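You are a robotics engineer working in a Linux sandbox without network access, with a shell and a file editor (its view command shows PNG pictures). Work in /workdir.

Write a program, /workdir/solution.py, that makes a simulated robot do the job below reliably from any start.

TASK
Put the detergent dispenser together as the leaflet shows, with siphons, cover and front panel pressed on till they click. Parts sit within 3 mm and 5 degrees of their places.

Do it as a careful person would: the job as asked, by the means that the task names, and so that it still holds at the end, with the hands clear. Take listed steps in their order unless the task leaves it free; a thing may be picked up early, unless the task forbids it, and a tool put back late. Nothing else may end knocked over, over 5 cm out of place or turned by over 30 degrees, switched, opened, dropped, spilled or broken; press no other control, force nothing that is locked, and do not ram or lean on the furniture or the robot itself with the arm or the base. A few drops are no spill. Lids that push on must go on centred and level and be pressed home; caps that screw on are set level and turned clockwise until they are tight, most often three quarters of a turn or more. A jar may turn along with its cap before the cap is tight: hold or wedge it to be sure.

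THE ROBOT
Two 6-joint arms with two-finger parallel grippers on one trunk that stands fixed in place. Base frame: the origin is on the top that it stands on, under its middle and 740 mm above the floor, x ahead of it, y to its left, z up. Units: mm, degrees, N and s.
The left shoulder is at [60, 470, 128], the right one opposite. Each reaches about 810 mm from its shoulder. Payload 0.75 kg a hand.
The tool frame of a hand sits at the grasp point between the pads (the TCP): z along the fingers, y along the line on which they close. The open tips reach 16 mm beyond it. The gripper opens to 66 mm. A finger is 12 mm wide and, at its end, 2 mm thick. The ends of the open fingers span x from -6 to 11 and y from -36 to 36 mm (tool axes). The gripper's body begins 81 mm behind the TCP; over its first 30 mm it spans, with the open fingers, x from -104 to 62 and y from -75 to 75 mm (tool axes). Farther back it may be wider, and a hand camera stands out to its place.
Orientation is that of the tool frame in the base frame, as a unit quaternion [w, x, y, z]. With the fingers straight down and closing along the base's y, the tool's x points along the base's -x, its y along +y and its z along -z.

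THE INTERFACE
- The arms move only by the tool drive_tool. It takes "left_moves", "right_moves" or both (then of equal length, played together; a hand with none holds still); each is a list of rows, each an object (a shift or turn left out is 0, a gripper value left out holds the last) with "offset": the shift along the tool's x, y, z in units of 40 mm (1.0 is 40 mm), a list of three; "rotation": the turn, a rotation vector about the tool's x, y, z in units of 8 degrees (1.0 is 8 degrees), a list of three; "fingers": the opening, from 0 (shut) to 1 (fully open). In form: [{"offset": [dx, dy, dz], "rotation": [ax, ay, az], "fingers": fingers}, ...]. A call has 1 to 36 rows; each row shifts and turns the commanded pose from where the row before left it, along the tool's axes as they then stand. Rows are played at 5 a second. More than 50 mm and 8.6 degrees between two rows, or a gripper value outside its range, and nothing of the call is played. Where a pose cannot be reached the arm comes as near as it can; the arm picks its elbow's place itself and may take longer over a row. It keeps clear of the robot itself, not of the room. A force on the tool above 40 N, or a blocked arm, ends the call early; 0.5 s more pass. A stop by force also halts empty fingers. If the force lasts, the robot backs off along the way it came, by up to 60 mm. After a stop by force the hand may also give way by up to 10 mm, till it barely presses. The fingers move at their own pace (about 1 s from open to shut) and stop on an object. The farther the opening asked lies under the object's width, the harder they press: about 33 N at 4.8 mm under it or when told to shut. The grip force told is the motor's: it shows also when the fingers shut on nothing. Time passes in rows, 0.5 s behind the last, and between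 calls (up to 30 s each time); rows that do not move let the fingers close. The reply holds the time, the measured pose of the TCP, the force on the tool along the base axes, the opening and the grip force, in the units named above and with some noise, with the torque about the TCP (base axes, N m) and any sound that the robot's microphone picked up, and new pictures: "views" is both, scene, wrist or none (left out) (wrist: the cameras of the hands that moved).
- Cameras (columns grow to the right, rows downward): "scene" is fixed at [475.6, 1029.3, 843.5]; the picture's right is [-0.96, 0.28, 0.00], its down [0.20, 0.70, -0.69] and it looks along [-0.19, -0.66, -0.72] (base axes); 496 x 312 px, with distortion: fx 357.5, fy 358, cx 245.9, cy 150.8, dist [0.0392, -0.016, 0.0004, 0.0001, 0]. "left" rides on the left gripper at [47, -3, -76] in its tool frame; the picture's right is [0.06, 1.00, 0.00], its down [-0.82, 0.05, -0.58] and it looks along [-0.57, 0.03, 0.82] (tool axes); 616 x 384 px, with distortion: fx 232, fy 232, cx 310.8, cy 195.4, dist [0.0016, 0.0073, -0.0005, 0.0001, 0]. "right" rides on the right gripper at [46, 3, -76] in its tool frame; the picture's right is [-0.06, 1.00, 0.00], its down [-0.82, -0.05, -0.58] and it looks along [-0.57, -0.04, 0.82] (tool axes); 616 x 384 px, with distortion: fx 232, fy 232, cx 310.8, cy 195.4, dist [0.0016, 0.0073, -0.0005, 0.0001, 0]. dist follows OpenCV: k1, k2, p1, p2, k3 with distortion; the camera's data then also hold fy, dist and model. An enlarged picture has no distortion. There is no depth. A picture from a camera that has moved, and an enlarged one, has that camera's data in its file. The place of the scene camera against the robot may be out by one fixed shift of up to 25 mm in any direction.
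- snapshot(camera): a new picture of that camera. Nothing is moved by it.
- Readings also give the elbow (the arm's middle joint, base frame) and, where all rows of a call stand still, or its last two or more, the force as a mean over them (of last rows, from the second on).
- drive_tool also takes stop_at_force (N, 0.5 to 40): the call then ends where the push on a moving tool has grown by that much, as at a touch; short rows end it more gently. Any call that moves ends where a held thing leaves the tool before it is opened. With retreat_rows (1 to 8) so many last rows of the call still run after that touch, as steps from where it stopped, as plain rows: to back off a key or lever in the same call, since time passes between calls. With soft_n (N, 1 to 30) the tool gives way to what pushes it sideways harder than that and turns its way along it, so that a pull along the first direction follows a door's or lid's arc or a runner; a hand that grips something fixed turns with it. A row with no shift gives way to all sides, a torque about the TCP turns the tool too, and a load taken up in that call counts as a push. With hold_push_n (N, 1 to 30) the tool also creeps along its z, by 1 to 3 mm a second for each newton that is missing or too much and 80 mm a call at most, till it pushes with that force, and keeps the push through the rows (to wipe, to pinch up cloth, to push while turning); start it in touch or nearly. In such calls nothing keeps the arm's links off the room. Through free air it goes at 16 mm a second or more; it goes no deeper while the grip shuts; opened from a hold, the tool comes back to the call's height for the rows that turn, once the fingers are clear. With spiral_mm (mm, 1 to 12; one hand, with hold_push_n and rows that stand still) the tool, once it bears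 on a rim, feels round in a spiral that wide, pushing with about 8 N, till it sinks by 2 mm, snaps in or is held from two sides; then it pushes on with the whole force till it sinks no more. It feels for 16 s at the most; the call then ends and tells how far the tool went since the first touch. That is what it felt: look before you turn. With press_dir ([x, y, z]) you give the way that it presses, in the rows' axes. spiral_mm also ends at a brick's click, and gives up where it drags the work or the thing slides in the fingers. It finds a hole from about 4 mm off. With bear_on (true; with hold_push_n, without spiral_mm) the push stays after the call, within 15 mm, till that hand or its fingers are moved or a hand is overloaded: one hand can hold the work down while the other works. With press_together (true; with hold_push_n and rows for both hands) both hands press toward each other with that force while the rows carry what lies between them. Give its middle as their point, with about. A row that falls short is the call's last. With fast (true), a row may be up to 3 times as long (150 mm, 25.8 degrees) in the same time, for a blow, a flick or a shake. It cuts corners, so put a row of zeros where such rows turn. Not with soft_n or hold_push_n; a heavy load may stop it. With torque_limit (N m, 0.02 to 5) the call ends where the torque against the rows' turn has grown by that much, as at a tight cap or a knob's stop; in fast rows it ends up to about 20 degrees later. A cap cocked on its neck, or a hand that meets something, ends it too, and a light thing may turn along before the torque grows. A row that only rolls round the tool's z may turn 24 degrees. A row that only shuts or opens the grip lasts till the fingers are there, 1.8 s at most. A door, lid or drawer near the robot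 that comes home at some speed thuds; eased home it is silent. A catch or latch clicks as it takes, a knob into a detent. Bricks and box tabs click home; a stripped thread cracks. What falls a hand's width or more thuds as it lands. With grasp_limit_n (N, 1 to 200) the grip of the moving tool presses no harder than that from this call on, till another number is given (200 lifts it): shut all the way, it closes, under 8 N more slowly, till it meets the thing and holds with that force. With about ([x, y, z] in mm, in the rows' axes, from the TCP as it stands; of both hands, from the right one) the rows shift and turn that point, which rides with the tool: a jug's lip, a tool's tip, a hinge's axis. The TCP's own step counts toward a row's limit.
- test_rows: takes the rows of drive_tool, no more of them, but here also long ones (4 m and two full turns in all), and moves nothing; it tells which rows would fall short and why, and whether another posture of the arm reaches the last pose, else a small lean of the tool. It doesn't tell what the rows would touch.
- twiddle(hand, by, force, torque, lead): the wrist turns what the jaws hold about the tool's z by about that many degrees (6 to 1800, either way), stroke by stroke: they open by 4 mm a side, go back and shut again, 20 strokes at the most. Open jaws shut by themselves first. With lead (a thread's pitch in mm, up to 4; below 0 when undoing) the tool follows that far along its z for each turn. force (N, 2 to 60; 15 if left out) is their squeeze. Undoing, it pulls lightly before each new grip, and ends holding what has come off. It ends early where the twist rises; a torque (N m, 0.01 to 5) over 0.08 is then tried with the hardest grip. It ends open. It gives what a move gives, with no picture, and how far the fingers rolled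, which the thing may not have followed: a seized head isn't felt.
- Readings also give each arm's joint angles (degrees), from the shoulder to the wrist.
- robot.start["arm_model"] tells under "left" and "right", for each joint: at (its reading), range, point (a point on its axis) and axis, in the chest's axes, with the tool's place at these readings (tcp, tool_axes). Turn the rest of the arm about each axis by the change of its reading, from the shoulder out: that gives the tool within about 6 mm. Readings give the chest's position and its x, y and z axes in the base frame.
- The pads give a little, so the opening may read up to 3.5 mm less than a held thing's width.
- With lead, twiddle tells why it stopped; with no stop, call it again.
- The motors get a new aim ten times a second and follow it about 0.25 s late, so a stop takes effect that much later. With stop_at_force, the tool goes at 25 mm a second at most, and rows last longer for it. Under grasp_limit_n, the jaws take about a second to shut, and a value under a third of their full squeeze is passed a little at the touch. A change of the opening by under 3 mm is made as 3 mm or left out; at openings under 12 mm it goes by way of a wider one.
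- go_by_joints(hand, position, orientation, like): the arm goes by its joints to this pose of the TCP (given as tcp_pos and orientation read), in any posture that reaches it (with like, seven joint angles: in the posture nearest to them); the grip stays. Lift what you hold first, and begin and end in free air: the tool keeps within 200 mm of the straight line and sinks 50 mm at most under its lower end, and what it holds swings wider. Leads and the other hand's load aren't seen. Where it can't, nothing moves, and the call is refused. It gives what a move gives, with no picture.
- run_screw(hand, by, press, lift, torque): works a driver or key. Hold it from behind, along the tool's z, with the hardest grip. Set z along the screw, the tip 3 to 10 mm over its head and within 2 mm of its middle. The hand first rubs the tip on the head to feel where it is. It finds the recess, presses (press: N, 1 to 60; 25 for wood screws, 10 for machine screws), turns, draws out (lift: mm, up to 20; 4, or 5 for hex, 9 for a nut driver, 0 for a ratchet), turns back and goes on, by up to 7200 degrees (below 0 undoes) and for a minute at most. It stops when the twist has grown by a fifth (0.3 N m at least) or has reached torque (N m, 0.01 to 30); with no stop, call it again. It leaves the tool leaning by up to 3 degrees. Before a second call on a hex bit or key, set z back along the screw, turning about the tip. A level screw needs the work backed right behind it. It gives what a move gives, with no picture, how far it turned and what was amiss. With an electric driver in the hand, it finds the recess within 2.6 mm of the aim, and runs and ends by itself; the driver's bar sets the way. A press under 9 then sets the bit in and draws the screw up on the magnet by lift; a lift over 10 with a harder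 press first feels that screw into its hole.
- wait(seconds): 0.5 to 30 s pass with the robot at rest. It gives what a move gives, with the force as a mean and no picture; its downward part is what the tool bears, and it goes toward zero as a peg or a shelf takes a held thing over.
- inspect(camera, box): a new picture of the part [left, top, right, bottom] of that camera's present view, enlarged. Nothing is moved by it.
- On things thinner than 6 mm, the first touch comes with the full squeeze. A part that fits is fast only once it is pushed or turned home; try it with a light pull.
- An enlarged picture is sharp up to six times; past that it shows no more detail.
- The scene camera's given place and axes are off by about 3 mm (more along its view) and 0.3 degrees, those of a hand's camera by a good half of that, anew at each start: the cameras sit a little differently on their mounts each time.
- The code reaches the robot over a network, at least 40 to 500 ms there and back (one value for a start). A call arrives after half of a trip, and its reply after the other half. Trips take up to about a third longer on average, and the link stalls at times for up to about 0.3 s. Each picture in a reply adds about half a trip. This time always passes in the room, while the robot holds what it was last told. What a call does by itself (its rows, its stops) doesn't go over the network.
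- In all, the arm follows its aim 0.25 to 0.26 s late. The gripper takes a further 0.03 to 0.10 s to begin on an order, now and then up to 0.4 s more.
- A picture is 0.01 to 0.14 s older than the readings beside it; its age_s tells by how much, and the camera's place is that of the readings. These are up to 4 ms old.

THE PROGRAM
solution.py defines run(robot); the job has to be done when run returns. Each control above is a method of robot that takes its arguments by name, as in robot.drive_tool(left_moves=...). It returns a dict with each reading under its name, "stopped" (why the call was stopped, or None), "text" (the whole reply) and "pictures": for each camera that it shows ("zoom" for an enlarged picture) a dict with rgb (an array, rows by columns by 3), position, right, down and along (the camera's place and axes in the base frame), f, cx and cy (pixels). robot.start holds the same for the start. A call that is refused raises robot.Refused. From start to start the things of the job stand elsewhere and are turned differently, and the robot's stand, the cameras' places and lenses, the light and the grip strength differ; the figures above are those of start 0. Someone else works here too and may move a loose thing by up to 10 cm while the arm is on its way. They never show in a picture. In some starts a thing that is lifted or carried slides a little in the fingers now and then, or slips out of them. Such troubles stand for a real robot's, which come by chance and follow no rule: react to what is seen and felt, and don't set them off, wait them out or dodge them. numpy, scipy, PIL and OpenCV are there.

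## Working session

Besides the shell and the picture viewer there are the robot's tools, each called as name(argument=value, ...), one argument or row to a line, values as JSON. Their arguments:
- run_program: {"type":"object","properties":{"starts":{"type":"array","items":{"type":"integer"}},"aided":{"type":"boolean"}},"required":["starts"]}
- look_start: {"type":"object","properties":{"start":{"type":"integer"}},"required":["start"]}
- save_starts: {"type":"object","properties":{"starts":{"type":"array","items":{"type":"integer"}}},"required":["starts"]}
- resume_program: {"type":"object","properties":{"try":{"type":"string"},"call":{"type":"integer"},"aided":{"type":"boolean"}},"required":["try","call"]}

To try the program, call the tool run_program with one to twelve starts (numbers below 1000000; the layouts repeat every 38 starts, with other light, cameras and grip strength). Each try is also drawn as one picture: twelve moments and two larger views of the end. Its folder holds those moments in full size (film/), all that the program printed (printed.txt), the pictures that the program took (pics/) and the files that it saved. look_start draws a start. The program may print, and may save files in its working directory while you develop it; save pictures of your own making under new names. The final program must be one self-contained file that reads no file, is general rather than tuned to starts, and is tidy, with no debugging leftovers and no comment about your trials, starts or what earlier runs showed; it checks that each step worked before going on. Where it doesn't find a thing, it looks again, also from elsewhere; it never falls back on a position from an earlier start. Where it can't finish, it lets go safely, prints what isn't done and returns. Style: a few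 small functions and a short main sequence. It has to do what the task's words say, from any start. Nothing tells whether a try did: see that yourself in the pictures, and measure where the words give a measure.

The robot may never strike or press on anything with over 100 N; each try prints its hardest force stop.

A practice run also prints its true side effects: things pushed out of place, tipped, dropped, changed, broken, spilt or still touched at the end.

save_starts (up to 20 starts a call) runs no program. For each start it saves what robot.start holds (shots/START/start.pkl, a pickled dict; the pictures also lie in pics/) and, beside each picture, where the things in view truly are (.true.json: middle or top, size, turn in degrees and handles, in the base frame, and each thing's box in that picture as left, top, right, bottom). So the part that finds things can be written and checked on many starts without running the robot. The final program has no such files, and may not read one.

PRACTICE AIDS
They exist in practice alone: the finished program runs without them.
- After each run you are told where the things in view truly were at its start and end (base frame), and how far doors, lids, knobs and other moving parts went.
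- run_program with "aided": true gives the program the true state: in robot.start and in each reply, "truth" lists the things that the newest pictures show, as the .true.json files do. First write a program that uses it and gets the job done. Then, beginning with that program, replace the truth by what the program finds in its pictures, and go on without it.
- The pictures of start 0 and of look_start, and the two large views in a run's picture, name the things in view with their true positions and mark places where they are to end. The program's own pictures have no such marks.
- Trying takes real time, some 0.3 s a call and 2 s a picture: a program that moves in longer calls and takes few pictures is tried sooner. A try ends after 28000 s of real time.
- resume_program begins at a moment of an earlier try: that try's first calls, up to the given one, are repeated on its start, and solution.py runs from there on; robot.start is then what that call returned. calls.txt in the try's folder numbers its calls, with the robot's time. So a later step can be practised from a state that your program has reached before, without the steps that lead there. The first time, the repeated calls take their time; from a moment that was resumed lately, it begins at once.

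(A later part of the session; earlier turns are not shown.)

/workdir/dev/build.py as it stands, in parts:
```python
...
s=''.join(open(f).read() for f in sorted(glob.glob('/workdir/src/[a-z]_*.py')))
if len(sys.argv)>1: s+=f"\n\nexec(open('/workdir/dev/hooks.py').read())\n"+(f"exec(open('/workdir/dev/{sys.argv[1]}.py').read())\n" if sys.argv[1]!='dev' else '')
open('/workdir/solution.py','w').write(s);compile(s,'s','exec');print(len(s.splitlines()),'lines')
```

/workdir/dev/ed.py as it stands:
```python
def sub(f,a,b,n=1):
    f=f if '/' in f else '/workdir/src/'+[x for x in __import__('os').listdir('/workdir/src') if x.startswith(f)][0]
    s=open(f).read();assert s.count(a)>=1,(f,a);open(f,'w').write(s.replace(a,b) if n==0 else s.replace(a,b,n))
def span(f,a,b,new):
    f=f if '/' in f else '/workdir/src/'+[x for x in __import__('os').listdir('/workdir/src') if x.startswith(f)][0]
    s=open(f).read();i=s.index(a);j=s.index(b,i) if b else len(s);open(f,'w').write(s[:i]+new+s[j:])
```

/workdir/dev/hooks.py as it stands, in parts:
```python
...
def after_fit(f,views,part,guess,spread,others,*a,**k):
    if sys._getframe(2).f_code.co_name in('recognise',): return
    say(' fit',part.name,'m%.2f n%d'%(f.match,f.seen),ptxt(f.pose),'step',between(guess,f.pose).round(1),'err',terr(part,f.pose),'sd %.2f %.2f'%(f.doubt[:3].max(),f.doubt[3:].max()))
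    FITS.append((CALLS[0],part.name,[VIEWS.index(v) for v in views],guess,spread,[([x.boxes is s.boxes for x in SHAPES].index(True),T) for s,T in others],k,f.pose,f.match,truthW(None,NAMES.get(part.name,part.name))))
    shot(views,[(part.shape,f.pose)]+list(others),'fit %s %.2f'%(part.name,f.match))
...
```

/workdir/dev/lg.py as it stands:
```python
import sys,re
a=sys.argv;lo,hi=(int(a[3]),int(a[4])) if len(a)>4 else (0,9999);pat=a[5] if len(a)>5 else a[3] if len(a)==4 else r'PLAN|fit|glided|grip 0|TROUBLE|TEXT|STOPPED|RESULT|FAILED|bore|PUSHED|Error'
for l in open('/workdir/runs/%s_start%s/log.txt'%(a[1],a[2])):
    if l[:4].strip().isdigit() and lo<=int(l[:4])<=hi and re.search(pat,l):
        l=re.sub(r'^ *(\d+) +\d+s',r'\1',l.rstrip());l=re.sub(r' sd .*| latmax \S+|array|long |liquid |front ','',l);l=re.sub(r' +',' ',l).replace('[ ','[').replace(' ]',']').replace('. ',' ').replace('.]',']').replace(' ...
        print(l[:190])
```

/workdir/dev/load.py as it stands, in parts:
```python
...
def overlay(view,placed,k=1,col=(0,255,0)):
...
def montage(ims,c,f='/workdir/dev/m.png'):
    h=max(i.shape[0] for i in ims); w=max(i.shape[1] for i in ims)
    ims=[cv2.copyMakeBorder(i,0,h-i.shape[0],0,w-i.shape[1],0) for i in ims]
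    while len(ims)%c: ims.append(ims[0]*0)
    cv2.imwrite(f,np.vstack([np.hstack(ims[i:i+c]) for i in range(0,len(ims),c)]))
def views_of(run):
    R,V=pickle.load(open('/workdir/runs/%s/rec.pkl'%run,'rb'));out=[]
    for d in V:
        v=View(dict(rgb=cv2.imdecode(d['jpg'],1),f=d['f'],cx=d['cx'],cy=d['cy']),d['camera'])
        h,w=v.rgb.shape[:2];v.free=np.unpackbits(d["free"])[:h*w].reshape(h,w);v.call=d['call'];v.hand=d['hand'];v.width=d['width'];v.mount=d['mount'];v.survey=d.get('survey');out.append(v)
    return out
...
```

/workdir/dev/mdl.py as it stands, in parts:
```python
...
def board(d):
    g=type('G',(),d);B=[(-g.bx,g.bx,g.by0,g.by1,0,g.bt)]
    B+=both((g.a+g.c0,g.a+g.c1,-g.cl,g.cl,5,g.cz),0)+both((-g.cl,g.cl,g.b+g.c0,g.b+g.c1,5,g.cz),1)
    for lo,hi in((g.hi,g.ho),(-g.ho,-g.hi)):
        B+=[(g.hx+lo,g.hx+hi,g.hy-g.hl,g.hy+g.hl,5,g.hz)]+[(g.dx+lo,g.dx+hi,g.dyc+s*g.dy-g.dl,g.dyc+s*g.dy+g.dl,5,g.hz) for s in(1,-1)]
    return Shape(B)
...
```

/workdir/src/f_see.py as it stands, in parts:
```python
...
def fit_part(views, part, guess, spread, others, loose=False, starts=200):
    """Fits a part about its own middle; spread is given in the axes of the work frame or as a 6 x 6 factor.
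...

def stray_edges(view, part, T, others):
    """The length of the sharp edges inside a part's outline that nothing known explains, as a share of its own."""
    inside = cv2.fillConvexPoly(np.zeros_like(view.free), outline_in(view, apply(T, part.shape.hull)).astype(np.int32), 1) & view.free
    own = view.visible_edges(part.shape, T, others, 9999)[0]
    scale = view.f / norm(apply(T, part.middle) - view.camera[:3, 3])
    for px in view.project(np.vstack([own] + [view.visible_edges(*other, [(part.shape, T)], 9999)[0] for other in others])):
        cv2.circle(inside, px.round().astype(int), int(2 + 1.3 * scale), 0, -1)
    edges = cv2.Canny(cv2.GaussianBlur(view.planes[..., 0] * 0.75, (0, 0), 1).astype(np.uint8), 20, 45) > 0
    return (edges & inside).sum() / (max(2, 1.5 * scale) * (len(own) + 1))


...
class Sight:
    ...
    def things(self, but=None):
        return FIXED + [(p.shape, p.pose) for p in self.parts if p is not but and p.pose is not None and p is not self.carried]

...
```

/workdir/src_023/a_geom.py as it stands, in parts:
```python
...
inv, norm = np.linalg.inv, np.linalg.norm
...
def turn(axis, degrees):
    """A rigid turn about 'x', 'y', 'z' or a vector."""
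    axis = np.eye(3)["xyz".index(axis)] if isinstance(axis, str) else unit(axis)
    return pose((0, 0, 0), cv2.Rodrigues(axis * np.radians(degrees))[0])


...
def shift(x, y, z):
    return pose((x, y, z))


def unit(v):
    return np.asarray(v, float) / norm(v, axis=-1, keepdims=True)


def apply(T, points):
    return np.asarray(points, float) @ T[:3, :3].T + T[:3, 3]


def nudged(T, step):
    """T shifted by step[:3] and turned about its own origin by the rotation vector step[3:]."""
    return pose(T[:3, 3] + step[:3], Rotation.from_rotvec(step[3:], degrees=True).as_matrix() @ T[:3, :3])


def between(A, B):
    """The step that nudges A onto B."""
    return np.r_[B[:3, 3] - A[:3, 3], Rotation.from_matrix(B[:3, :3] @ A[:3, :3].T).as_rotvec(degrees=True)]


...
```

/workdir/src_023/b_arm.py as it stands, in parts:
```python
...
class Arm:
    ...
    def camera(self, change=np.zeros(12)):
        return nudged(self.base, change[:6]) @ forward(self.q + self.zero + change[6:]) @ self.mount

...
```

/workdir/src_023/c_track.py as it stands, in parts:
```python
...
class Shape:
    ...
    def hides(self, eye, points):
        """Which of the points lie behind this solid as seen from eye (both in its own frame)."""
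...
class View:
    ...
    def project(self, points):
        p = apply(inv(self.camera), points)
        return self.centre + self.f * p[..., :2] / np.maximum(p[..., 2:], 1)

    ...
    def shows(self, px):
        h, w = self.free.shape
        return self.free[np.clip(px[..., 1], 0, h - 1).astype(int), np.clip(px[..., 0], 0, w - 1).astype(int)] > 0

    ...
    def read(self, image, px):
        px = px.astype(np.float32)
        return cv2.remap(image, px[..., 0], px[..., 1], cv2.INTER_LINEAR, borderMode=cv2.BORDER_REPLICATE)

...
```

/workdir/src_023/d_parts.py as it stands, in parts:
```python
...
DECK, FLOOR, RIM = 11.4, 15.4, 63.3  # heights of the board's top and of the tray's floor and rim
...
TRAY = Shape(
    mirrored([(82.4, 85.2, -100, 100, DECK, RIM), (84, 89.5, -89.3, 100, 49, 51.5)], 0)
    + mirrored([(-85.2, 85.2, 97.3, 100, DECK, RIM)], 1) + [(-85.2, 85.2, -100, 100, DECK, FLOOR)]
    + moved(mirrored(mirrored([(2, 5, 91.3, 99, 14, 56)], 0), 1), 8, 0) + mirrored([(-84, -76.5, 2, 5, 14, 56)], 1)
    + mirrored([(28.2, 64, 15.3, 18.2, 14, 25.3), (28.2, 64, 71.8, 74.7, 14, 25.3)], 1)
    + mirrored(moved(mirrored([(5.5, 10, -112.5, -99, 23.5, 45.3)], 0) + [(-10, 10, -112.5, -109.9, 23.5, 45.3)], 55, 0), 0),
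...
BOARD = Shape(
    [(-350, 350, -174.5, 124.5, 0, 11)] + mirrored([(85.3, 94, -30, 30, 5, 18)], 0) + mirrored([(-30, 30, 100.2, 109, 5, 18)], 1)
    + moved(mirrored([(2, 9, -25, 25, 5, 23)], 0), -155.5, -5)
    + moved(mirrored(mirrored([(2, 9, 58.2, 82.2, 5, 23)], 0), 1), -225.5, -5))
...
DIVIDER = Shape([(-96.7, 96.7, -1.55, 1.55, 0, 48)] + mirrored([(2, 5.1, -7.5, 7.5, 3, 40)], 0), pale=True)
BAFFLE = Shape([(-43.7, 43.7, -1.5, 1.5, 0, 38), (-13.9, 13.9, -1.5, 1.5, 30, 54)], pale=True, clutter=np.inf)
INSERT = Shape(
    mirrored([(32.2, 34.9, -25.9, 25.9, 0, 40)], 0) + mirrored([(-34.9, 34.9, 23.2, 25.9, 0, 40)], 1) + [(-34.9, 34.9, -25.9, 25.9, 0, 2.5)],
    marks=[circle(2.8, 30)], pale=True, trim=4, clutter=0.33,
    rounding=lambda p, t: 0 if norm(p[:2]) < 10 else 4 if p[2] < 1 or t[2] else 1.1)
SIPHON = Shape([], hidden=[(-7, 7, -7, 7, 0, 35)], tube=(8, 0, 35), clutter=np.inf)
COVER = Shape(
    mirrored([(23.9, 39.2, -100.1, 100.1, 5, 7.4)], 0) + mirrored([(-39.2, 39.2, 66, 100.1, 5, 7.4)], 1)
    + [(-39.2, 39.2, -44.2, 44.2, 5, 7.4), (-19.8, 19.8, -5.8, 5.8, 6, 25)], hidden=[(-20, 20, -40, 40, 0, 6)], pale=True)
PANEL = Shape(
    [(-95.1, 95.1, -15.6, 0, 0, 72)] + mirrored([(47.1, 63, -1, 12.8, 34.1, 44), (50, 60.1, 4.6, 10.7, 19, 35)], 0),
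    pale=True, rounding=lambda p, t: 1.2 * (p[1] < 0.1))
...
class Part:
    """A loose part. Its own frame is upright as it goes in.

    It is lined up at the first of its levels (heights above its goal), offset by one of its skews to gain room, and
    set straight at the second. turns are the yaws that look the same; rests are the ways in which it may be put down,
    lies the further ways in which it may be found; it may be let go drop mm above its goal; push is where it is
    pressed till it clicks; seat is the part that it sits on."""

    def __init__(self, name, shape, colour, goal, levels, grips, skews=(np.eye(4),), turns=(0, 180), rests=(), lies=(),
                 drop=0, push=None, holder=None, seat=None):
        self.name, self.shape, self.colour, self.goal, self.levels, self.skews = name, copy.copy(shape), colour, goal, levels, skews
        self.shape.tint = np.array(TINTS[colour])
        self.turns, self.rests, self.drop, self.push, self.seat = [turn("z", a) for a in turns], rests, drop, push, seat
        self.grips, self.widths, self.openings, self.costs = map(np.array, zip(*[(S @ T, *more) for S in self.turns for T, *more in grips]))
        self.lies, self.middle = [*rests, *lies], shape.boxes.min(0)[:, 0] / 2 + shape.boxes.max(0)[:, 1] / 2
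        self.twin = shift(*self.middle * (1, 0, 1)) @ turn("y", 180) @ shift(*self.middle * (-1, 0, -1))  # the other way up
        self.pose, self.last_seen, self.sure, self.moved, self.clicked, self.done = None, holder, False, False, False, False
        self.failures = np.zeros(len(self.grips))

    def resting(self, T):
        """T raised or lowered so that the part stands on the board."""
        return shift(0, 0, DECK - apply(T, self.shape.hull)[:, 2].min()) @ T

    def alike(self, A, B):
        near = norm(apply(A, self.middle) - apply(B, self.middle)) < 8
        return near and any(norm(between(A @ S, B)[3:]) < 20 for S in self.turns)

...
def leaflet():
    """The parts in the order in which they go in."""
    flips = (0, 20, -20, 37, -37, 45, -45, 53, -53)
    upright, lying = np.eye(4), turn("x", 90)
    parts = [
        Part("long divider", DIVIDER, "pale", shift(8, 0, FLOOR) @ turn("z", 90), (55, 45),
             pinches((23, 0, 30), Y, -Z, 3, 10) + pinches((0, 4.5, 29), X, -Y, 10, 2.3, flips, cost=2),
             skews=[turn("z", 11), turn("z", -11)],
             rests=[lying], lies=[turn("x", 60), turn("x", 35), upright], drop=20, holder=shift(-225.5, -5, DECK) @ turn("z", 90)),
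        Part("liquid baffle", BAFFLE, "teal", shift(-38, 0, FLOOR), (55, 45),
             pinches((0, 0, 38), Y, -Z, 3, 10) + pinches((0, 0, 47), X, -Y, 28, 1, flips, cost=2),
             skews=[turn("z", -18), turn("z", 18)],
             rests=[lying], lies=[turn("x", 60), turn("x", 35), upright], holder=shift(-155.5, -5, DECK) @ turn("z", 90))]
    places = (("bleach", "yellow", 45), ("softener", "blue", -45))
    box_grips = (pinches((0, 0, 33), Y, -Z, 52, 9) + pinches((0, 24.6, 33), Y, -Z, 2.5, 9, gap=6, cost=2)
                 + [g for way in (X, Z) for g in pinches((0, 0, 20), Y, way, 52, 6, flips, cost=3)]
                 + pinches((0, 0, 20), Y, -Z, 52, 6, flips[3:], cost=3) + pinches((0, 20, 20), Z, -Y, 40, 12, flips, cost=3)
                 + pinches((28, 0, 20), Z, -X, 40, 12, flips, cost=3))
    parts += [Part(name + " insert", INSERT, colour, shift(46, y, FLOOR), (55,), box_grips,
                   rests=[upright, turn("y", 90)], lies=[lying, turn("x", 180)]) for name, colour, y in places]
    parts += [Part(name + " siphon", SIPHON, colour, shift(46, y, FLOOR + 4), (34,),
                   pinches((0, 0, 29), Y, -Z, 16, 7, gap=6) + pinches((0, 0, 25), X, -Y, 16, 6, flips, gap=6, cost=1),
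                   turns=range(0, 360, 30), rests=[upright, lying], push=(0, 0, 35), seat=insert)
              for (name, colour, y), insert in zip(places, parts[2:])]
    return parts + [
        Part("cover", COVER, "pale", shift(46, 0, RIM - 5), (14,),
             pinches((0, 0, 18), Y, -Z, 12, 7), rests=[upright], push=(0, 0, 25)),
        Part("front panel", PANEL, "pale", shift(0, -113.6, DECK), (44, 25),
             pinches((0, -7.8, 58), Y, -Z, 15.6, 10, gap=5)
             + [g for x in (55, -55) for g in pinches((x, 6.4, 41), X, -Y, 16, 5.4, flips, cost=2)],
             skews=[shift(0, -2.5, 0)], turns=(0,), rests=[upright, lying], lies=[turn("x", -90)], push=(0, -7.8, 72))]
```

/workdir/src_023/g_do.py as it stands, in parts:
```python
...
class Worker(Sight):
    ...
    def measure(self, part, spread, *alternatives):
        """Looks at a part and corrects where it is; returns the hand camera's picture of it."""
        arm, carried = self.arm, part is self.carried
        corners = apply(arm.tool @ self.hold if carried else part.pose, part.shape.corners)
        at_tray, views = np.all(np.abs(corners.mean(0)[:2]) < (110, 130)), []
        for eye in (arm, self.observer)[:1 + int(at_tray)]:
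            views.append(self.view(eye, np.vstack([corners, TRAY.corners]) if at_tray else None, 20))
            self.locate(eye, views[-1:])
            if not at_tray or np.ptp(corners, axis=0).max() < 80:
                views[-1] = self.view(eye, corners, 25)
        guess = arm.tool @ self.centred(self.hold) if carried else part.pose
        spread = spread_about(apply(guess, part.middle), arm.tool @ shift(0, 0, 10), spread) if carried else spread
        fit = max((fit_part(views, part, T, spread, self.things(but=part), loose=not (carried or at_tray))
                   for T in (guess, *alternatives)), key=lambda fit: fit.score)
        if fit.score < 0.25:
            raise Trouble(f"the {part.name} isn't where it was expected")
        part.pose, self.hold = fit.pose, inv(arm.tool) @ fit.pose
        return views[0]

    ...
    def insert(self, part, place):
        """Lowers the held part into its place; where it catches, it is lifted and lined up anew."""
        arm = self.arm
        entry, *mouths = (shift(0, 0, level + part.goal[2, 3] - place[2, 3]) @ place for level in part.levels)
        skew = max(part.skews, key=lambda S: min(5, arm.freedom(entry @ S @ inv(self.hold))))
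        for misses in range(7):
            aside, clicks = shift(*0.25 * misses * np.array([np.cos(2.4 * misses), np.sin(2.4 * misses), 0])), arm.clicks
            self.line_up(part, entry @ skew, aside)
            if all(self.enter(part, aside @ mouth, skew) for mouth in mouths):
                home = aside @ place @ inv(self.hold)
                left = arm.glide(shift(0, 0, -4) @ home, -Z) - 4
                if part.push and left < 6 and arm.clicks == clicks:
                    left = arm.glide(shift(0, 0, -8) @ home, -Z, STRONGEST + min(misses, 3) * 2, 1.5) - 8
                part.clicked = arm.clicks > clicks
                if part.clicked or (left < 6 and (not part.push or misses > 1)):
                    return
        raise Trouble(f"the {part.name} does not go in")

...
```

View /workdir/dev/m.png

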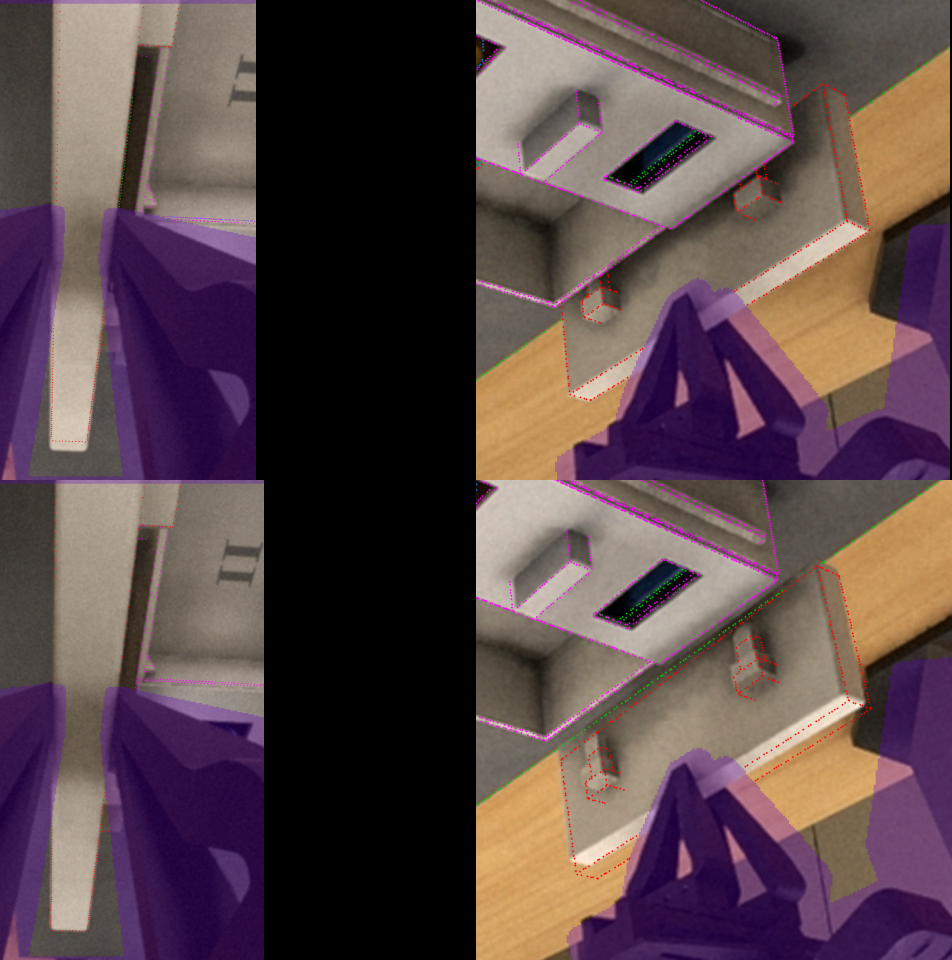

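```bash
cd /workdir; cat > dev/t32.py <<'EOF'
exec(open('/workdir/dev/load.py').read())
ims=[];cand=[]
for run in ('023_start77','023_start63','023_start52','022_start33','022_start45','023_start49'):
    V=views_of(run);F=pickle.load(open('runs/%s/fits.pkl'%run,'rb'))
    for c,name,vi,guess,spread,others,k,T,m,tr in F:
        if 'panel' in name and m>.6:
            for i in vi:
                v=V[i]
                for x in (55,-55):
                    p=apply(T,(x,7.6,22));d=apply(inv(T),v.camera[:3,3])-(x,7.6,22)
                    if v.shows(v.project(p[None]))[0] and d[1]>0 and not TRAY.hides(v.camera[:3,3],p[None])[0]: cand.append((abs(unit(d)[0])*v.f/norm(d),v,T,x,run,c))
for s,v,T,x,run,c in sorted(cand,key=lambda c:-c[0])[:8]:
    px=v.project(apply(T,(x,7.6,26)));r=int(22*v.f/norm(apply(T,(x,7.6,26))-v.camera[:3,3]));k=5
    im=overlay(v,[(PANEL,T)],k);a=(px-r).clip(0).astype(int)*k;ims.append(cv2.resize(im[a[1]:a[1]+2*r*k,a[0]:a[0]+2*r*k],(320,320),interpolation=cv2.INTER_AREA))
montage(ims,4)
EOF
python3 dev/t32.py; for r in "023 77" "023 63" "023 58" "023 49" "023 50" "023 52" "022 33" "022 40"; do python3 dev/lg.py $r 'fit front|glided' | grep -B5 "left [89]\.. .*w15" | tail -6 | head -5 | tail -3 | cut -c1-140; done
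```

```text
508 fit panel m0.58 n412 [-400.4 10.4 15.4] [90.3 0 76.8] step [-0.2 0.4 -1.9 -0.3 -0.5 -0.4] err [-0.9 -0.5 0.3]
519 glided left 4.3 off [-0.5 0.2 4.4 -0.1 0.3 -0.1] w29.8 19.8:3 16.2:3 11.8:2 9.5:4 4.6:3 4.1:8 4.3:2
525 fit panel m0.68 n200 [-221.8 -108 56.5] [-0.1 0 89.5] step [-0.1 -0.2 0.2 -0.1 0.1 -0.1] err [-1.3 -0.2 1.4]
574 glided left -0.2 off [0 0.1 -0.2 0 0 -0] w15.5 14.7:3 11.0:3 7.0:3 3.5:3 -0.2:3
578 fit panel m0.65 n587 [-0.9 -114.9 36.1] [-0.1 0 -0.4] step [0.1 1.3 -0.3 -1.6 0.1 -0.2] err [0.5 -1.9 0.1]
586 glided left 5.6 off [-0.3 0.1 5.6 0.2 0.1 -0.1] w15.5 21.9:3 16.9:3 12.6:3 8.3:4 5.5:8 5.2:19 5.6:2
601 glided left -0.8 off [-1.3 -0.1 -0.8 -0.3 0 -0.1] w15.2 15.1:3 11.2:3 6.1:2 2.1:3 -0.8:2
605 fit panel m0.58 n478 [-1.7 -115.8 36.1] [-0.1 0.2 -0.8] step [0.2 -2 0.1 -0.3 0.2 -0.2] err [-0.1 -1.2 0.1]
613 glided left 5.9 off [-0.1 0.6 5.9 0.2 0 0.1] w15.2 21.4:2 17.2:3 12.1:2 7.5:2 5.9:6 5.6:16 5.9:-1
459 glided left 0.4 off [-0.8 0.8 0.4 0 0.1 0] w15.0 15.5:3 11.8:3 7.0:3 3.2:3 0.4:3
463 fit panel m0.62 n447 [-1.7 -114 35.7] [-0.3 0.1 0.7] step [0.4 0.4 -1 -1 -0.4 -0.1] err [-0.2 -1.7 -0.3]
472 glided left 6.6 off [-0.3 0.1 6.6 0.2 -0.1 0] w15.4 16.6:3 13.7:2 9.9:3 6.9:5 6.5:11 6.5:15 6.6:1
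559 glided left -0.8 off [0.3 -0.3 -0.8 -0.2 0 -0.1] w15.3 15.9:2 10.7:3 6.7:3 3.7:2 -0.8:1
563 fit panel m0.49 n504 [-1.2 -113.4 37.7] [-0.1 -0.1 0.6] step [0.4 2.4 -0.5 0 -0.2 -0.1] err [0.1 -1.1 0.7]
571 glided left 6.3 off [0.2 0.2 6.3 0.1 0 0.1] w15.3 23.1:3 19.2:3 14.1:2 10.4:3 7.2:3 5.9:12 6.3:-1
369 fit panel m0.51 n542 [-303.6 3.2 26.3] [-67.9 0.1 88.7] step [-0.1 -0.1 -0.8 -0.2 0.4 0.2] err [-1.1 -0.2 0.7]
382 glided left 3.9 off [-2.2 1.4 7.1 0 0.9 -0.6] w29.9 14.5:3 10.2:3 8.1:5 5.1:6 3.8:8 3.8:8 3.9:2
389 fit panel m0.52 n369 [-144.3 -110.6 35.6] [134.8 1.3 -4.2] step [1.8 2.1 -0.2 2.3 -3.4 -0.2] err [0 0.4 0.6]
581 glided left -0.5 off [0 0.3 -0.5 -0.1 0 -0.1] w15.3 15.7:2 11.7:3 7.3:3 3.9:3 -0.5:2
584 fit panel m0.53 n481 [-1 -114.4 35.1] [-0.3 0 -0.6] step [0.2 -0.2 0 0.6 0.1 -0.2] err [-1 -1.3 0.1]
592 glided left 5.5 off [-0.3 0.5 5.5 0.1 0.1 0.1] w15.3 19.9:3 16.0:3 12.2:2 7.9:2 5.8:9 5.1:14 5.5:2
493 glided left 0.7 off [-0.3 1.1 0.7 0.1 0.2 0.2] w15.4 15.6:2 11.3:3 7.4:3 1.7:1 0.7:2
496 fit panel m0.54 n489 [-0.5 -115.9 35.2] [-0.1 0 -1.1] step [0 -1.2 0 0.4 0.1 -0] err [-0.5 -2.5 0.2]
504 glided left 5.8 off [-0.6 0 5.8 0 0.1 0.1] w15.4 19.5:3 15.5:2 12.2:3 8.5:3 6.1:8 5.5:12 5.8:1
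```

View /workdir/dev/m.png

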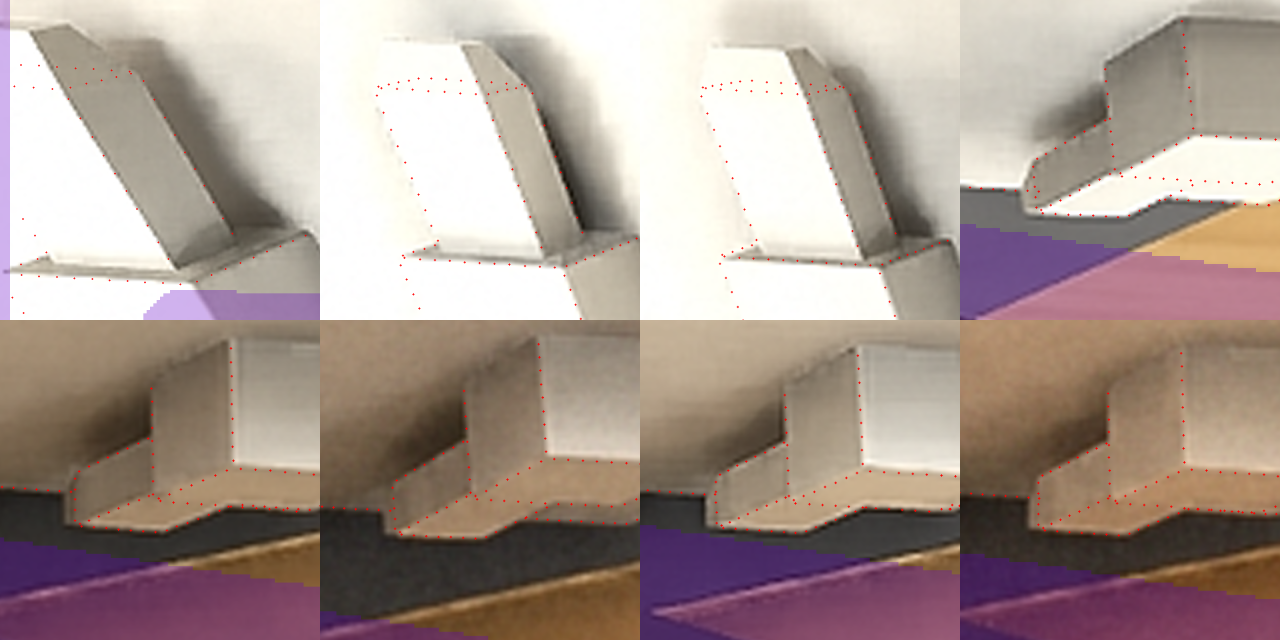

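```bash
cd /workdir; cat > dev/x2.py <<'EOF'
exec(open('/workdir/dev/ed.py').read())
sub('d_','shift(0, -113.6, DECK), (44, 25),','shift(0, -115.4, DECK), (44,),')
sub('d_','skews=[shift(0, -2.5, 0)], turns=(0,)','turns=(0,)')
sub('d_','\n             skews=[turn("z", 11), turn("z", -11)],',' skews=(11, -11),')
sub('d_','\n             skews=[turn("z", -18), turn("z", 18)],',' skews=(-18, 18),')
sub('d_','skews=(np.eye(4),)','skews=(0,)')
sub('d_','offset by one of its skews to gain room','turned by one of its skews to gain room')
sub('g_','skew = max(part.skews, key=','skew = max((turn("z", a) for a in part.skews), key=')
sub('d_','(50, 60.1, 4.6, 10.7, 19, 35)], 0)','(50, 60.1, 4.6, 10.7, 19, 35), (50, 60.1, 9, 10.7, 15, 20)], 0)')
sub('d_','''    def alike(self''','''    def levelled(self, T):
        """The nearest pose in which the part lies flat on the board."""
        up = T[2, :3]
        flat = up.round() if self.shape.tube is None or abs(up[2]) > 0.5 else up * (1, 1, 0)
        tilt = np.degrees(np.cross(T[:3, :3] @ unit(flat), Z))
        return self.resting(nudged(T @ shift(*self.middle), np.r_[0, 0, 0, tilt]) @ shift(*-self.middle))

    def alike(self''')
sub('f_','''def stray_edges''','''def fit_flat(views, part, fit, others):
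    """The fit of a loose part lying flat on the board where that suits the pictures about as well, else the given one."""
    level = part.levelled(fit.pose)
    if norm(between(fit.pose, level)[2:]) > 15:
        return fit
    flat = fit_part(views, part, level, np.array([3, 3, 0.15, 0.1, 0.1, 2]), others, starts=60)
    return flat if flat.score > fit.score - 0.06 else fit


def stray_edges''')
sub('g_','''        fit = max((fit_part(views, part, T, spread, self.things(but=part), loose=not (carried or at_tray))
                   for T in (guess, *alternatives)), key=lambda fit: fit.score)
''','''        loose, others = not (carried or at_tray), self.things(but=part)
        fit = max((fit_part(views, part, T, spread, others, loose) for T in (guess, *alternatives)), key=lambda fit: fit.score)
        fit = fit_flat(views, part, fit, others) if loose else fit
''')
sub('/workdir/dev/hooks.py',"for s,T in others],k,f.pose","for s,T in others],dict(k,**dict(zip(['loose'],a))),f.pose")
EOF
python3 dev/x2.py; cat > dev/t33.py <<'EOF'
import os
os.environ['OMP_NUM_THREADS']=os.environ['OPENBLAS_NUM_THREADS']='1'
exec(open('/workdir/dev/load.py').read());cv2.setNumThreads(1)
from multiprocessing import Pool
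P={p.name:p for p in leaflet()};SH=[TRAY,BOARD,DIVIDER,BAFFLE,INSERT,SIPHON,COVER,PANEL]
def one(run):
    V=views_of(run);F=pickle.load(open('runs/%s/fits.pkl'%run,'rb'));out=[];best={}
    for f in F:
        if f[6].get('loose') and f[9] is not None and f[8]>.3 and (f[0] not in best or f[8]>best[f[0]][8]): best[f[0]]=f
    for c,name,vi,guess,spread,others,k,T,m,tr in best.values():
        part=P[name];t=tr[0]+(0,0,.6)+(T[:3,1]*-1.3*('panel' in name))
        vs=[V[i] for i in vi];o=[(SH[j],U) for j,U in others]
        f=fit_part(vs,part,guess,spread,o,True);lv=part.levelled(f.pose);fl=fit_part(vs,part,lv,np.array([3,3,.15,.1,.1,2]),o,starts=60)
        g=fit_flat(vs,part,f,o)
        out.append((run,c,name,norm(apply(f.pose,part.middle)-t),norm(apply(g.pose,part.middle)-t),f.score,fl.score,g is not f,tr[2],between(f.pose,lv)))
    return out
if __name__=='__main__':
    runs=[os.path.basename(r) for a in sys.argv[1:] for r in sorted(glob.glob('/workdir/runs/%s*'%a)) if os.path.exists(r+'/fits.pkl')];by={}
    for run,c,name,e0,e1,s0,s1,took,tilt,d in sum(Pool(2).map(one,runs),[]):
        by.setdefault(name.split()[-1],[]).append((e0,e1,took))
        if e1>2.2 or (took and tilt%90 not in(0,1,89)) or (not took and tilt%90 in (0,1,89)): print(run,c,name,'%.1f %.1f s %.2f %.2f'%(e0,e1,s0,s1),took,tilt,d[2:].round(1))
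    for n,d in by.items(): d=np.array(d);print(n,len(d),np.median(d,0).round(2),np.percentile(d,90,axis=0).round(2),d[:,2].mean().round(2))
EOF
python3 dev/t33.py 022 023
```

```text
022_start33 125 bleach insert 0.8 0.8 s 0.55 0.48 False 0 [ 0.1 -0.8 -0.3  0. ]
022_start33 219 bleach siphon 0.7 0.7 s 0.70 0.60 False 90 [ 0.3  1.   0.3 -0. ]
022_start33 226 bleach siphon 1.1 1.1 s 0.67 0.61 False 90 [-0.4 -0.4 -0.1  0. ]
022_start33 230 bleach siphon 0.6 0.6 s 0.62 0.50 False 90 [-0.9 -1.5 -0.4 -0. ]
022_start33 257 bleach siphon 1.2 1.2 s 0.70 0.46 False 89 [ 0.5  4.7  0.  -0. ]
022_start33 262 bleach siphon 1.4 1.4 s 0.64 0.52 False 89 [-0.1  1.4  0.  -0. ]
022_start33 293 bleach siphon 0.9 0.9 s 0.64 0.56 False 0 [-0.1  0.5  0.2  0. ]
022_start33 366 softener siphon 1.4 1.4 s 0.55 0.47 False 90 [-0.4  0.2 -0.5  0. ]
022_start33 523 front panel 2.3 2.3 s 0.60 0.60 True 90 [-0.5 -0.3 -0.2 -0. ]
022_start33 552 front panel 2.7 2.7 s 0.55 0.54 True 0 [ 0.3 -0.7  0.1 -0. ]
022_start33 556 front panel 2.7 2.4 s 0.67 0.63 True 0 [-2.2 -0.3  2.3  0. ]
022_start39 126 bleach insert 1.4 1.4 s 0.55 0.48 False 0 [ 0.2 -0.8 -0.3 -0. ]
022_start39 177 softener insert 0.6 0.6 s 0.54 0.43 False 0 [-0.2 -0.7  1.2 -0. ]
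022_start39 239 bleach siphon 2.0 2.0 s 0.65 0.52 False 90 [ 0.2  0.6 -0.1 -0. ]
022_start39 269 bleach siphon 0.8 0.8 s 0.61 0.54 False 0 [-0.1  0.5  0.3  0. ]
022_start39 332 softener siphon 1.3 1.3 s 0.61 0.49 False 89 [ 0.2  0.5 -1.2  0. ]
022_start40 168 bleach insert 1.0 1.0 s 0.54 0.46 False 0 [-0.1  1.   0.1  0. ]
022_start40 224 softener insert 0.8 0.8 s 0.57 0.46 False 0 [ 0.1 -1.4  0.3  0. ]
022_start40 272 bleach siphon 10.5 10.5 s 0.63 0.16 False 0 [-11.    0.8  -0.3   0. ]
022_start40 275 bleach siphon 1.3 1.3 s 0.63 0.55 False 0 [-0.2  0.4 -0.1 -0. ]
022_start40 278 bleach siphon 1.3 1.3 s 0.65 0.56 False 0 [-0.1  0.3 -0.1 -0. ]
022_start40 335 softener siphon 9.3 9.3 s 0.61 0.16 False 0 [-10.    0.9   0.2   0. ]
022_start40 341 softener siphon 0.9 0.9 s 0.53 0.45 False 0 [-0.1  0.3 -0.5  0. ]
022_start40 466 front panel 3.3 3.2 s 0.54 0.58 True 0 [ 0.2 -0.5  0.8 -0. ]
022_start40 470 front panel 3.6 2.9 s 0.65 0.60 True 0 [-2.9  1.1  2.5  0. ]
022_start43 120 bleach insert 3.6 3.6 s 0.51 0.39 False 0 [-0.5  0.1  1.5  0. ]
022_start43 210 softener insert 2.0 2.0 s 0.56 0.49 False 0 [-0.2  0.6  0.4  0. ]
022_start43 258 bleach siphon 8.8 8.8 s 0.65 0.18 False 0 [-9.1  0.8 -0.7  0. ]
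022_start43 261 bleach siphon 1.1 1.1 s 0.62 0.55 False 0 [-0.2  0.3 -0.2 -0. ]
022_start43 264 bleach siphon 0.9 0.9 s 0.63 0.57 False 0 [-0.1  0.2 -0.   0. ]
022_start43 320 softener siphon 2.5 2.5 s 0.60 0.41 False 89 [-0.8  1.6  1.2 -0. ]
022_start43 326 softener siphon 1.2 1.2 s 0.53 0.44 False 89 [-0.9  0.7  0.5 -0. ]
022_start45 25 long divider 4.5 2.6 s 0.52 0.60 True 0 [-2.8 -0.2  0.1  0. ]
022_start45 118 bleach insert 0.4 0.4 s 0.58 0.51 False 0 [-0.2 -0.6 -0.7 -0. ]
022_start45 165 softener insert 0.8 0.8 s 0.53 0.44 False 0 [-0.3 -0.6  1.3 -0. ]
022_start45 221 bleach siphon 1.0 1.0 s 0.71 0.62 False 89 [-0.1  1.  -0.9 -0. ]
022_start45 225 bleach siphon 1.3 1.3 s 0.72 0.65 False 89 [ 0.1  2.1 -2.  -0. ]
022_start45 250 bleach siphon 0.7 0.7 s 0.70 0.63 False 90 [-0.2  1.1 -0.  -0. ]
022_start45 284 bleach siphon 0.7 0.7 s 0.62 0.54 False 0 [-0.1  0.5  0.3  0. ]
022_start45 341 softener siphon 2.7 2.8 s 0.57 0.55 True 89 [-0.2 -0.5 -0.  -0. ]
022_start45 529 front panel 2.3 2.2 s 0.55 0.56 True 0 [-0.2 -0.8  0.  -0. ]
023_start47 57 long divider 2.4 2.5 s 0.48 0.50 True 0 [-0.4 -0.8  0.1 -0. ]
023_start47 275 bleach siphon 1.2 1.2 s 0.34 0.17 False 0 [-0.3  1.7  1.7  0. ]
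023_start47 279 bleach siphon 1.3 1.3 s 0.59 0.51 False 0 [-0.2  0.3 -0.1  0. ]
023_start47 333 softener siphon 0.8 0.8 s 0.32 0.16 False 0 [-0.3  0.2  2.3  0. ]
023_start47 336 softener siphon 0.9 0.9 s 0.42 0.24 False 0 [-0.1  0.   1.1 -0. ]
023_start47 452 front panel 3.3 3.3 s 0.57 0.50 False 0 [-3.3 -2.3 -0.7 -0. ]
023_start47 651 front panel 3.4 3.4 s 0.62 0.51 False 0 [-3.6 -0.2  2.6  0. ]
023_start49 117 bleach insert 1.2 1.2 s 0.50 0.38 False 0 [-0.6  0.   2.5  0. ]
023_start49 168 softener insert 0.6 0.6 s 0.53 0.46 False 0 [ 0.1 -0.8 -0.4  0. ]
023_start49 218 bleach siphon 10.3 10.3 s 0.64 0.20 False 0 [-11.    0.3  -0.8  -0. ]
023_start49 222 bleach siphon 0.7 0.7 s 0.62 0.53 False 0 [-0.2  0.5 -0.2  0. ]
023_start49 225 bleach siphon 1.0 1.0 s 0.64 0.55 False 0 [-0.1  0.3 -0.   0. ]
023_start49 274 softener siphon 2.7 2.6 s 0.55 0.53 True 89 [-0.  0. -0.  0.]
023_start49 279 softener siphon 2.0 2.0 s 0.63 0.53 False 89 [-0.1 -0.5  1.  -0. ]
023_start49 404 front panel 2.2 2.3 s 0.50 0.50 True 90 [-0.1  0.   0.2 -0. ]
023_start49 432 front panel 2.7 2.6 s 0.52 0.57 True 0 [ 0.2 -0.3  0.9  0. ]
023_start49 436 front panel 3.2 3.2 s 0.69 0.62 False 0 [-2.7  0.7  2.1  0. ]
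023_start50 29 long divider 4.3 4.3 s 0.55 0.48 False 0 [-1.9 -0.3 -2.2  0. ]
023_start50 176 softener insert 1.4 1.4 s 0.54 0.41 False 0 [ 0.7 -0.6  1.7  0. ]
023_start50 225 bleach siphon 0.7 0.7 s 0.67 0.49 False 90 [ 0.2 -0.9 -1.4 -0. ]
023_start50 235 bleach siphon 2.3 2.3 s 0.61 0.48 False 90 [-1.   1.1  1.7 -0. ]
023_start50 262 bleach siphon 2.0 2.0 s 0.59 0.37 False 90 [-2.5 -6.5  0.  -0. ]
023_start50 267 bleach siphon 3.3 3.3 s 0.56 0.40 False 90 [-0.6 -1.   0.  -0. ]
023_start50 291 bleach siphon 3.9 3.9 s 0.59 0.21 False 0 [-0.4  1.7  2.5 -0. ]
023_start50 295 bleach siphon 2.5 2.5 s 0.61 0.32 False 0 [-0.2 -1.6 -1.4  0. ]
023_start50 359 softener siphon 10.0 10.0 s 0.61 0.14 False 0 [-10.7   0.2  -0.9   0. ]
023_start50 362 softener siphon 0.6 0.6 s 0.54 0.45 False 0 [-0.2  0.2 -0.5 -0. ]
023_start50 494 front panel 2.6 2.6 s 0.52 0.51 True 0 [ 0.1 -0.7  0.1 -0. ]
023_start50 498 front panel 3.3 3.3 s 0.62 0.54 False 0 [-3.  -0.3  2.3  0. ]
023_start52 115 bleach insert 1.2 1.2 s 0.58 0.48 False 0 [ 0.2 -0.9 -0.1  0. ]
023_start52 158 softener insert 0.8 0.8 s 0.51 0.40 False 0 [-0.2 -0.3  1.4  0. ]
023_start52 207 bleach siphon 10.2 10.2 s 0.66 0.15 False 0 [-10.7   0.9   0.3   0. ]
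023_start52 210 bleach siphon 1.1 1.1 s 0.61 0.53 False 0 [-0.1  0.6  0.2  0. ]
023_start52 213 bleach siphon 0.7 0.7 s 0.64 0.54 False 0 [-0.2  0.3  0.1 -0. ]
023_start52 267 softener siphon 9.2 9.2 s 0.61 0.15 False 0 [-9.9  1.2  0.5 -0. ]
023_start52 273 softener siphon 0.8 0.8 s 0.55 0.45 False 0 [-0.1  0.4 -0.5  0. ]
023_start52 369 front panel 1.8 1.8 s 0.57 0.49 False 90 [-0.9  0.4 -1.2 -0. ]
023_start52 400 front panel 2.7 2.5 s 0.52 0.55 True 0 [-0.  -0.3  0.9 -0. ]
023_start52 404 front panel 3.3 3.3 s 0.66 0.60 False 0 [-2.9  1.   2.  -0. ]
023_start58 187 bleach insert 2.7 2.7 s 0.57 0.50 False 0 [ 0.2 -0.5 -0.7 -0. ]
023_start58 286 bleach siphon 10.8 10.8 s 0.62 0.16 False 0 [-11.3   0.9  -0.6   0. ]
023_start58 289 bleach siphon 2.3 2.3 s 0.61 0.49 False 0 [-0.2  0.  -0.7 -0. ]
023_start58 292 bleach siphon 1.9 1.9 s 0.60 0.35 False 0 [-0.1  0.1  1.5 -0. ]
023_start58 353 softener siphon 9.3 9.3 s 0.62 0.14 False 0 [-10.    0.7   0.1  -0. ]
023_start58 357 softener siphon 1.7 1.7 s 0.53 0.25 False 0 [-0.1 -1.3 -0.8  0. ]
023_start58 360 softener siphon 1.8 1.8 s 0.55 0.33 False 0 [-0.2 -1.1 -0.9  0. ]
023_start58 406 softener siphon 9.9 9.9 s 0.62 0.14 False 0 [-10.5   0.4  -0.2   0. ]
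023_start58 409 softener siphon 1.5 1.5 s 0.57 0.44 False 0 [-0.2  0.2 -0.6 -0. ]
023_start58 412 softener siphon 1.2 1.2 s 0.55 0.48 False 0 [-0.1  0.1 -0.5 -0. ]
023_start58 534 front panel 2.9 2.6 s 0.51 0.54 True 0 [ 0.1 -0.6  0.9 -0. ]
023_start58 538 front panel 3.2 2.8 s 0.68 0.63 True 0 [-2.1  0.6  1.6 -0. ]
023_start63 171 bleach insert 1.0 1.0 s 0.57 0.42 False 0 [-0.5 -0.8  1.5  0. ]
023_start63 221 softener insert 5.4 5.4 s 0.54 0.31 False 0 [1.6 1.1 1.2 0. ]
023_start63 269 bleach siphon 9.6 9.6 s 0.67 0.18 False 0 [-10.3   0.3  -0.7   0. ]
023_start63 276 bleach siphon 1.2 1.2 s 0.63 0.55 False 0 [-0.1  0.2 -0.4 -0. ]
023_start63 345 softener siphon 1.7 1.7 s 0.57 0.48 False 89 [ 0.1  0.4  1.3 -0. ]
023_start63 546 front panel 3.1 3.1 s 0.57 0.56 True 0 [ 0.2 -0.9  0.1 -0. ]
023_start63 550 front panel 2.5 2.6 s 0.70 0.66 True 0 [-1.7 -0.6  1.9 -0. ]
023_start77 175 softener insert 0.9 0.9 s 0.51 0.42 False 0 [-0.1 -0.8  1.4 -0. ]
023_start77 238 bleach siphon 2.0 2.0 s 0.63 0.56 False 90 [ 0.2  0.7 -0.1 -0. ]
023_start77 268 bleach siphon 0.8 0.8 s 0.62 0.51 False 0 [-0.1  0.7  0.2  0. ]
023_start77 340 softener siphon 1.6 1.6 s 0.57 0.49 False 89 [-0.3  0.4 -0.9  0. ]
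023_start77 568 front panel 3.0 3.0 s 0.55 0.55 True 0 [-0.  -0.5  0.1 -0. ]
023_start77 572 front panel 3.0 2.7 s 0.67 0.62 True 0 [-2.4 -0.5  2.2 -0. ]
divider 18 [1.29 1.23 1.  ] [3.39 2.51 1.  ] 0.72
baffle 12 [0.69 0.67 1.  ] [0.89 0.77 1.  ] 0.67
insert 24 [1.09 1.11 0.  ] [2.63 2.48 1.  ] 0.25
siphon 102 [1.17 1.15 0.  ] [8.3 8.3 1. ] 0.41
cover 11 [1.27 1.2  1.  ] [1.56 1.55 1.  ] 1.0
panel 38 [2.31 2.27 1.  ] [3.26 3.21 1.  ] 0.79
```

```bash
cd /workdir; ls; ls src dev; wc -l src/*; cat dev/build.py
```

```text
dev
pics
runs
shots
solution.py
src
src_020
src_021
src_023
start0
dev:
__pycache__
bench.pkl
bench.py
bench0.py
bshow.py
build.py
bundle.pkl
bundle.py
cams.pkl
crop.py
e1.py
e2.py
e3.py
e4.py
ed.py
fshow.py
hooks.py
kin.py
lg.py
load.py
m.png
m2.png
mdl.py
mg.py
mock.py
mont.py
mv.py
over.py
rtest.py
sr.py
t1.py
t10.py
t11.py
t12.py
t13.py
t14.py
t15.py
t16.py
t17.py
t18.py
t19.py
t2.py
t20.py
t21.py
t22.py
t23.py
t24.py
t25.py
t26.py
t27.py
t28.py
t29.py
t3.py
t30.py
t31.py
t32.py
t33.py
t4.py
t5.py
t6.py
t7.py
t8.py
t9.py
tab.py
tab.txt
tab2.py
x0.py
x1.py
x2.py

src:
a_geom.py
b_arm.py
c_track.py
d_parts.py
e_plan.py
f_see.py
g_do.py
z_main.py
   51 src/a_geom.py
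  175 src/b_arm.py
  234 src/c_track.py
  142 src/d_parts.py
  120 src/e_plan.py
  283 src/f_see.py
  200 src/g_do.py
   20 src/z_main.py
 1225 total
import sys,glob
s=''.join(open(f).read() for f in sorted(glob.glob('/workdir/src/[a-z]_*.py')))
if len(sys.argv)>1: s+=f"\n\nexec(open('/workdir/dev/hooks.py').read())\n"+(f"exec(open('/workdir/dev/{sys.argv[1]}.py').read())\n" if sys.argv[1]!='dev' else '')
open('/workdir/solution.py','w').write(s);compile(s,'s','exec');print(len(s.splitlines()),'lines')
```

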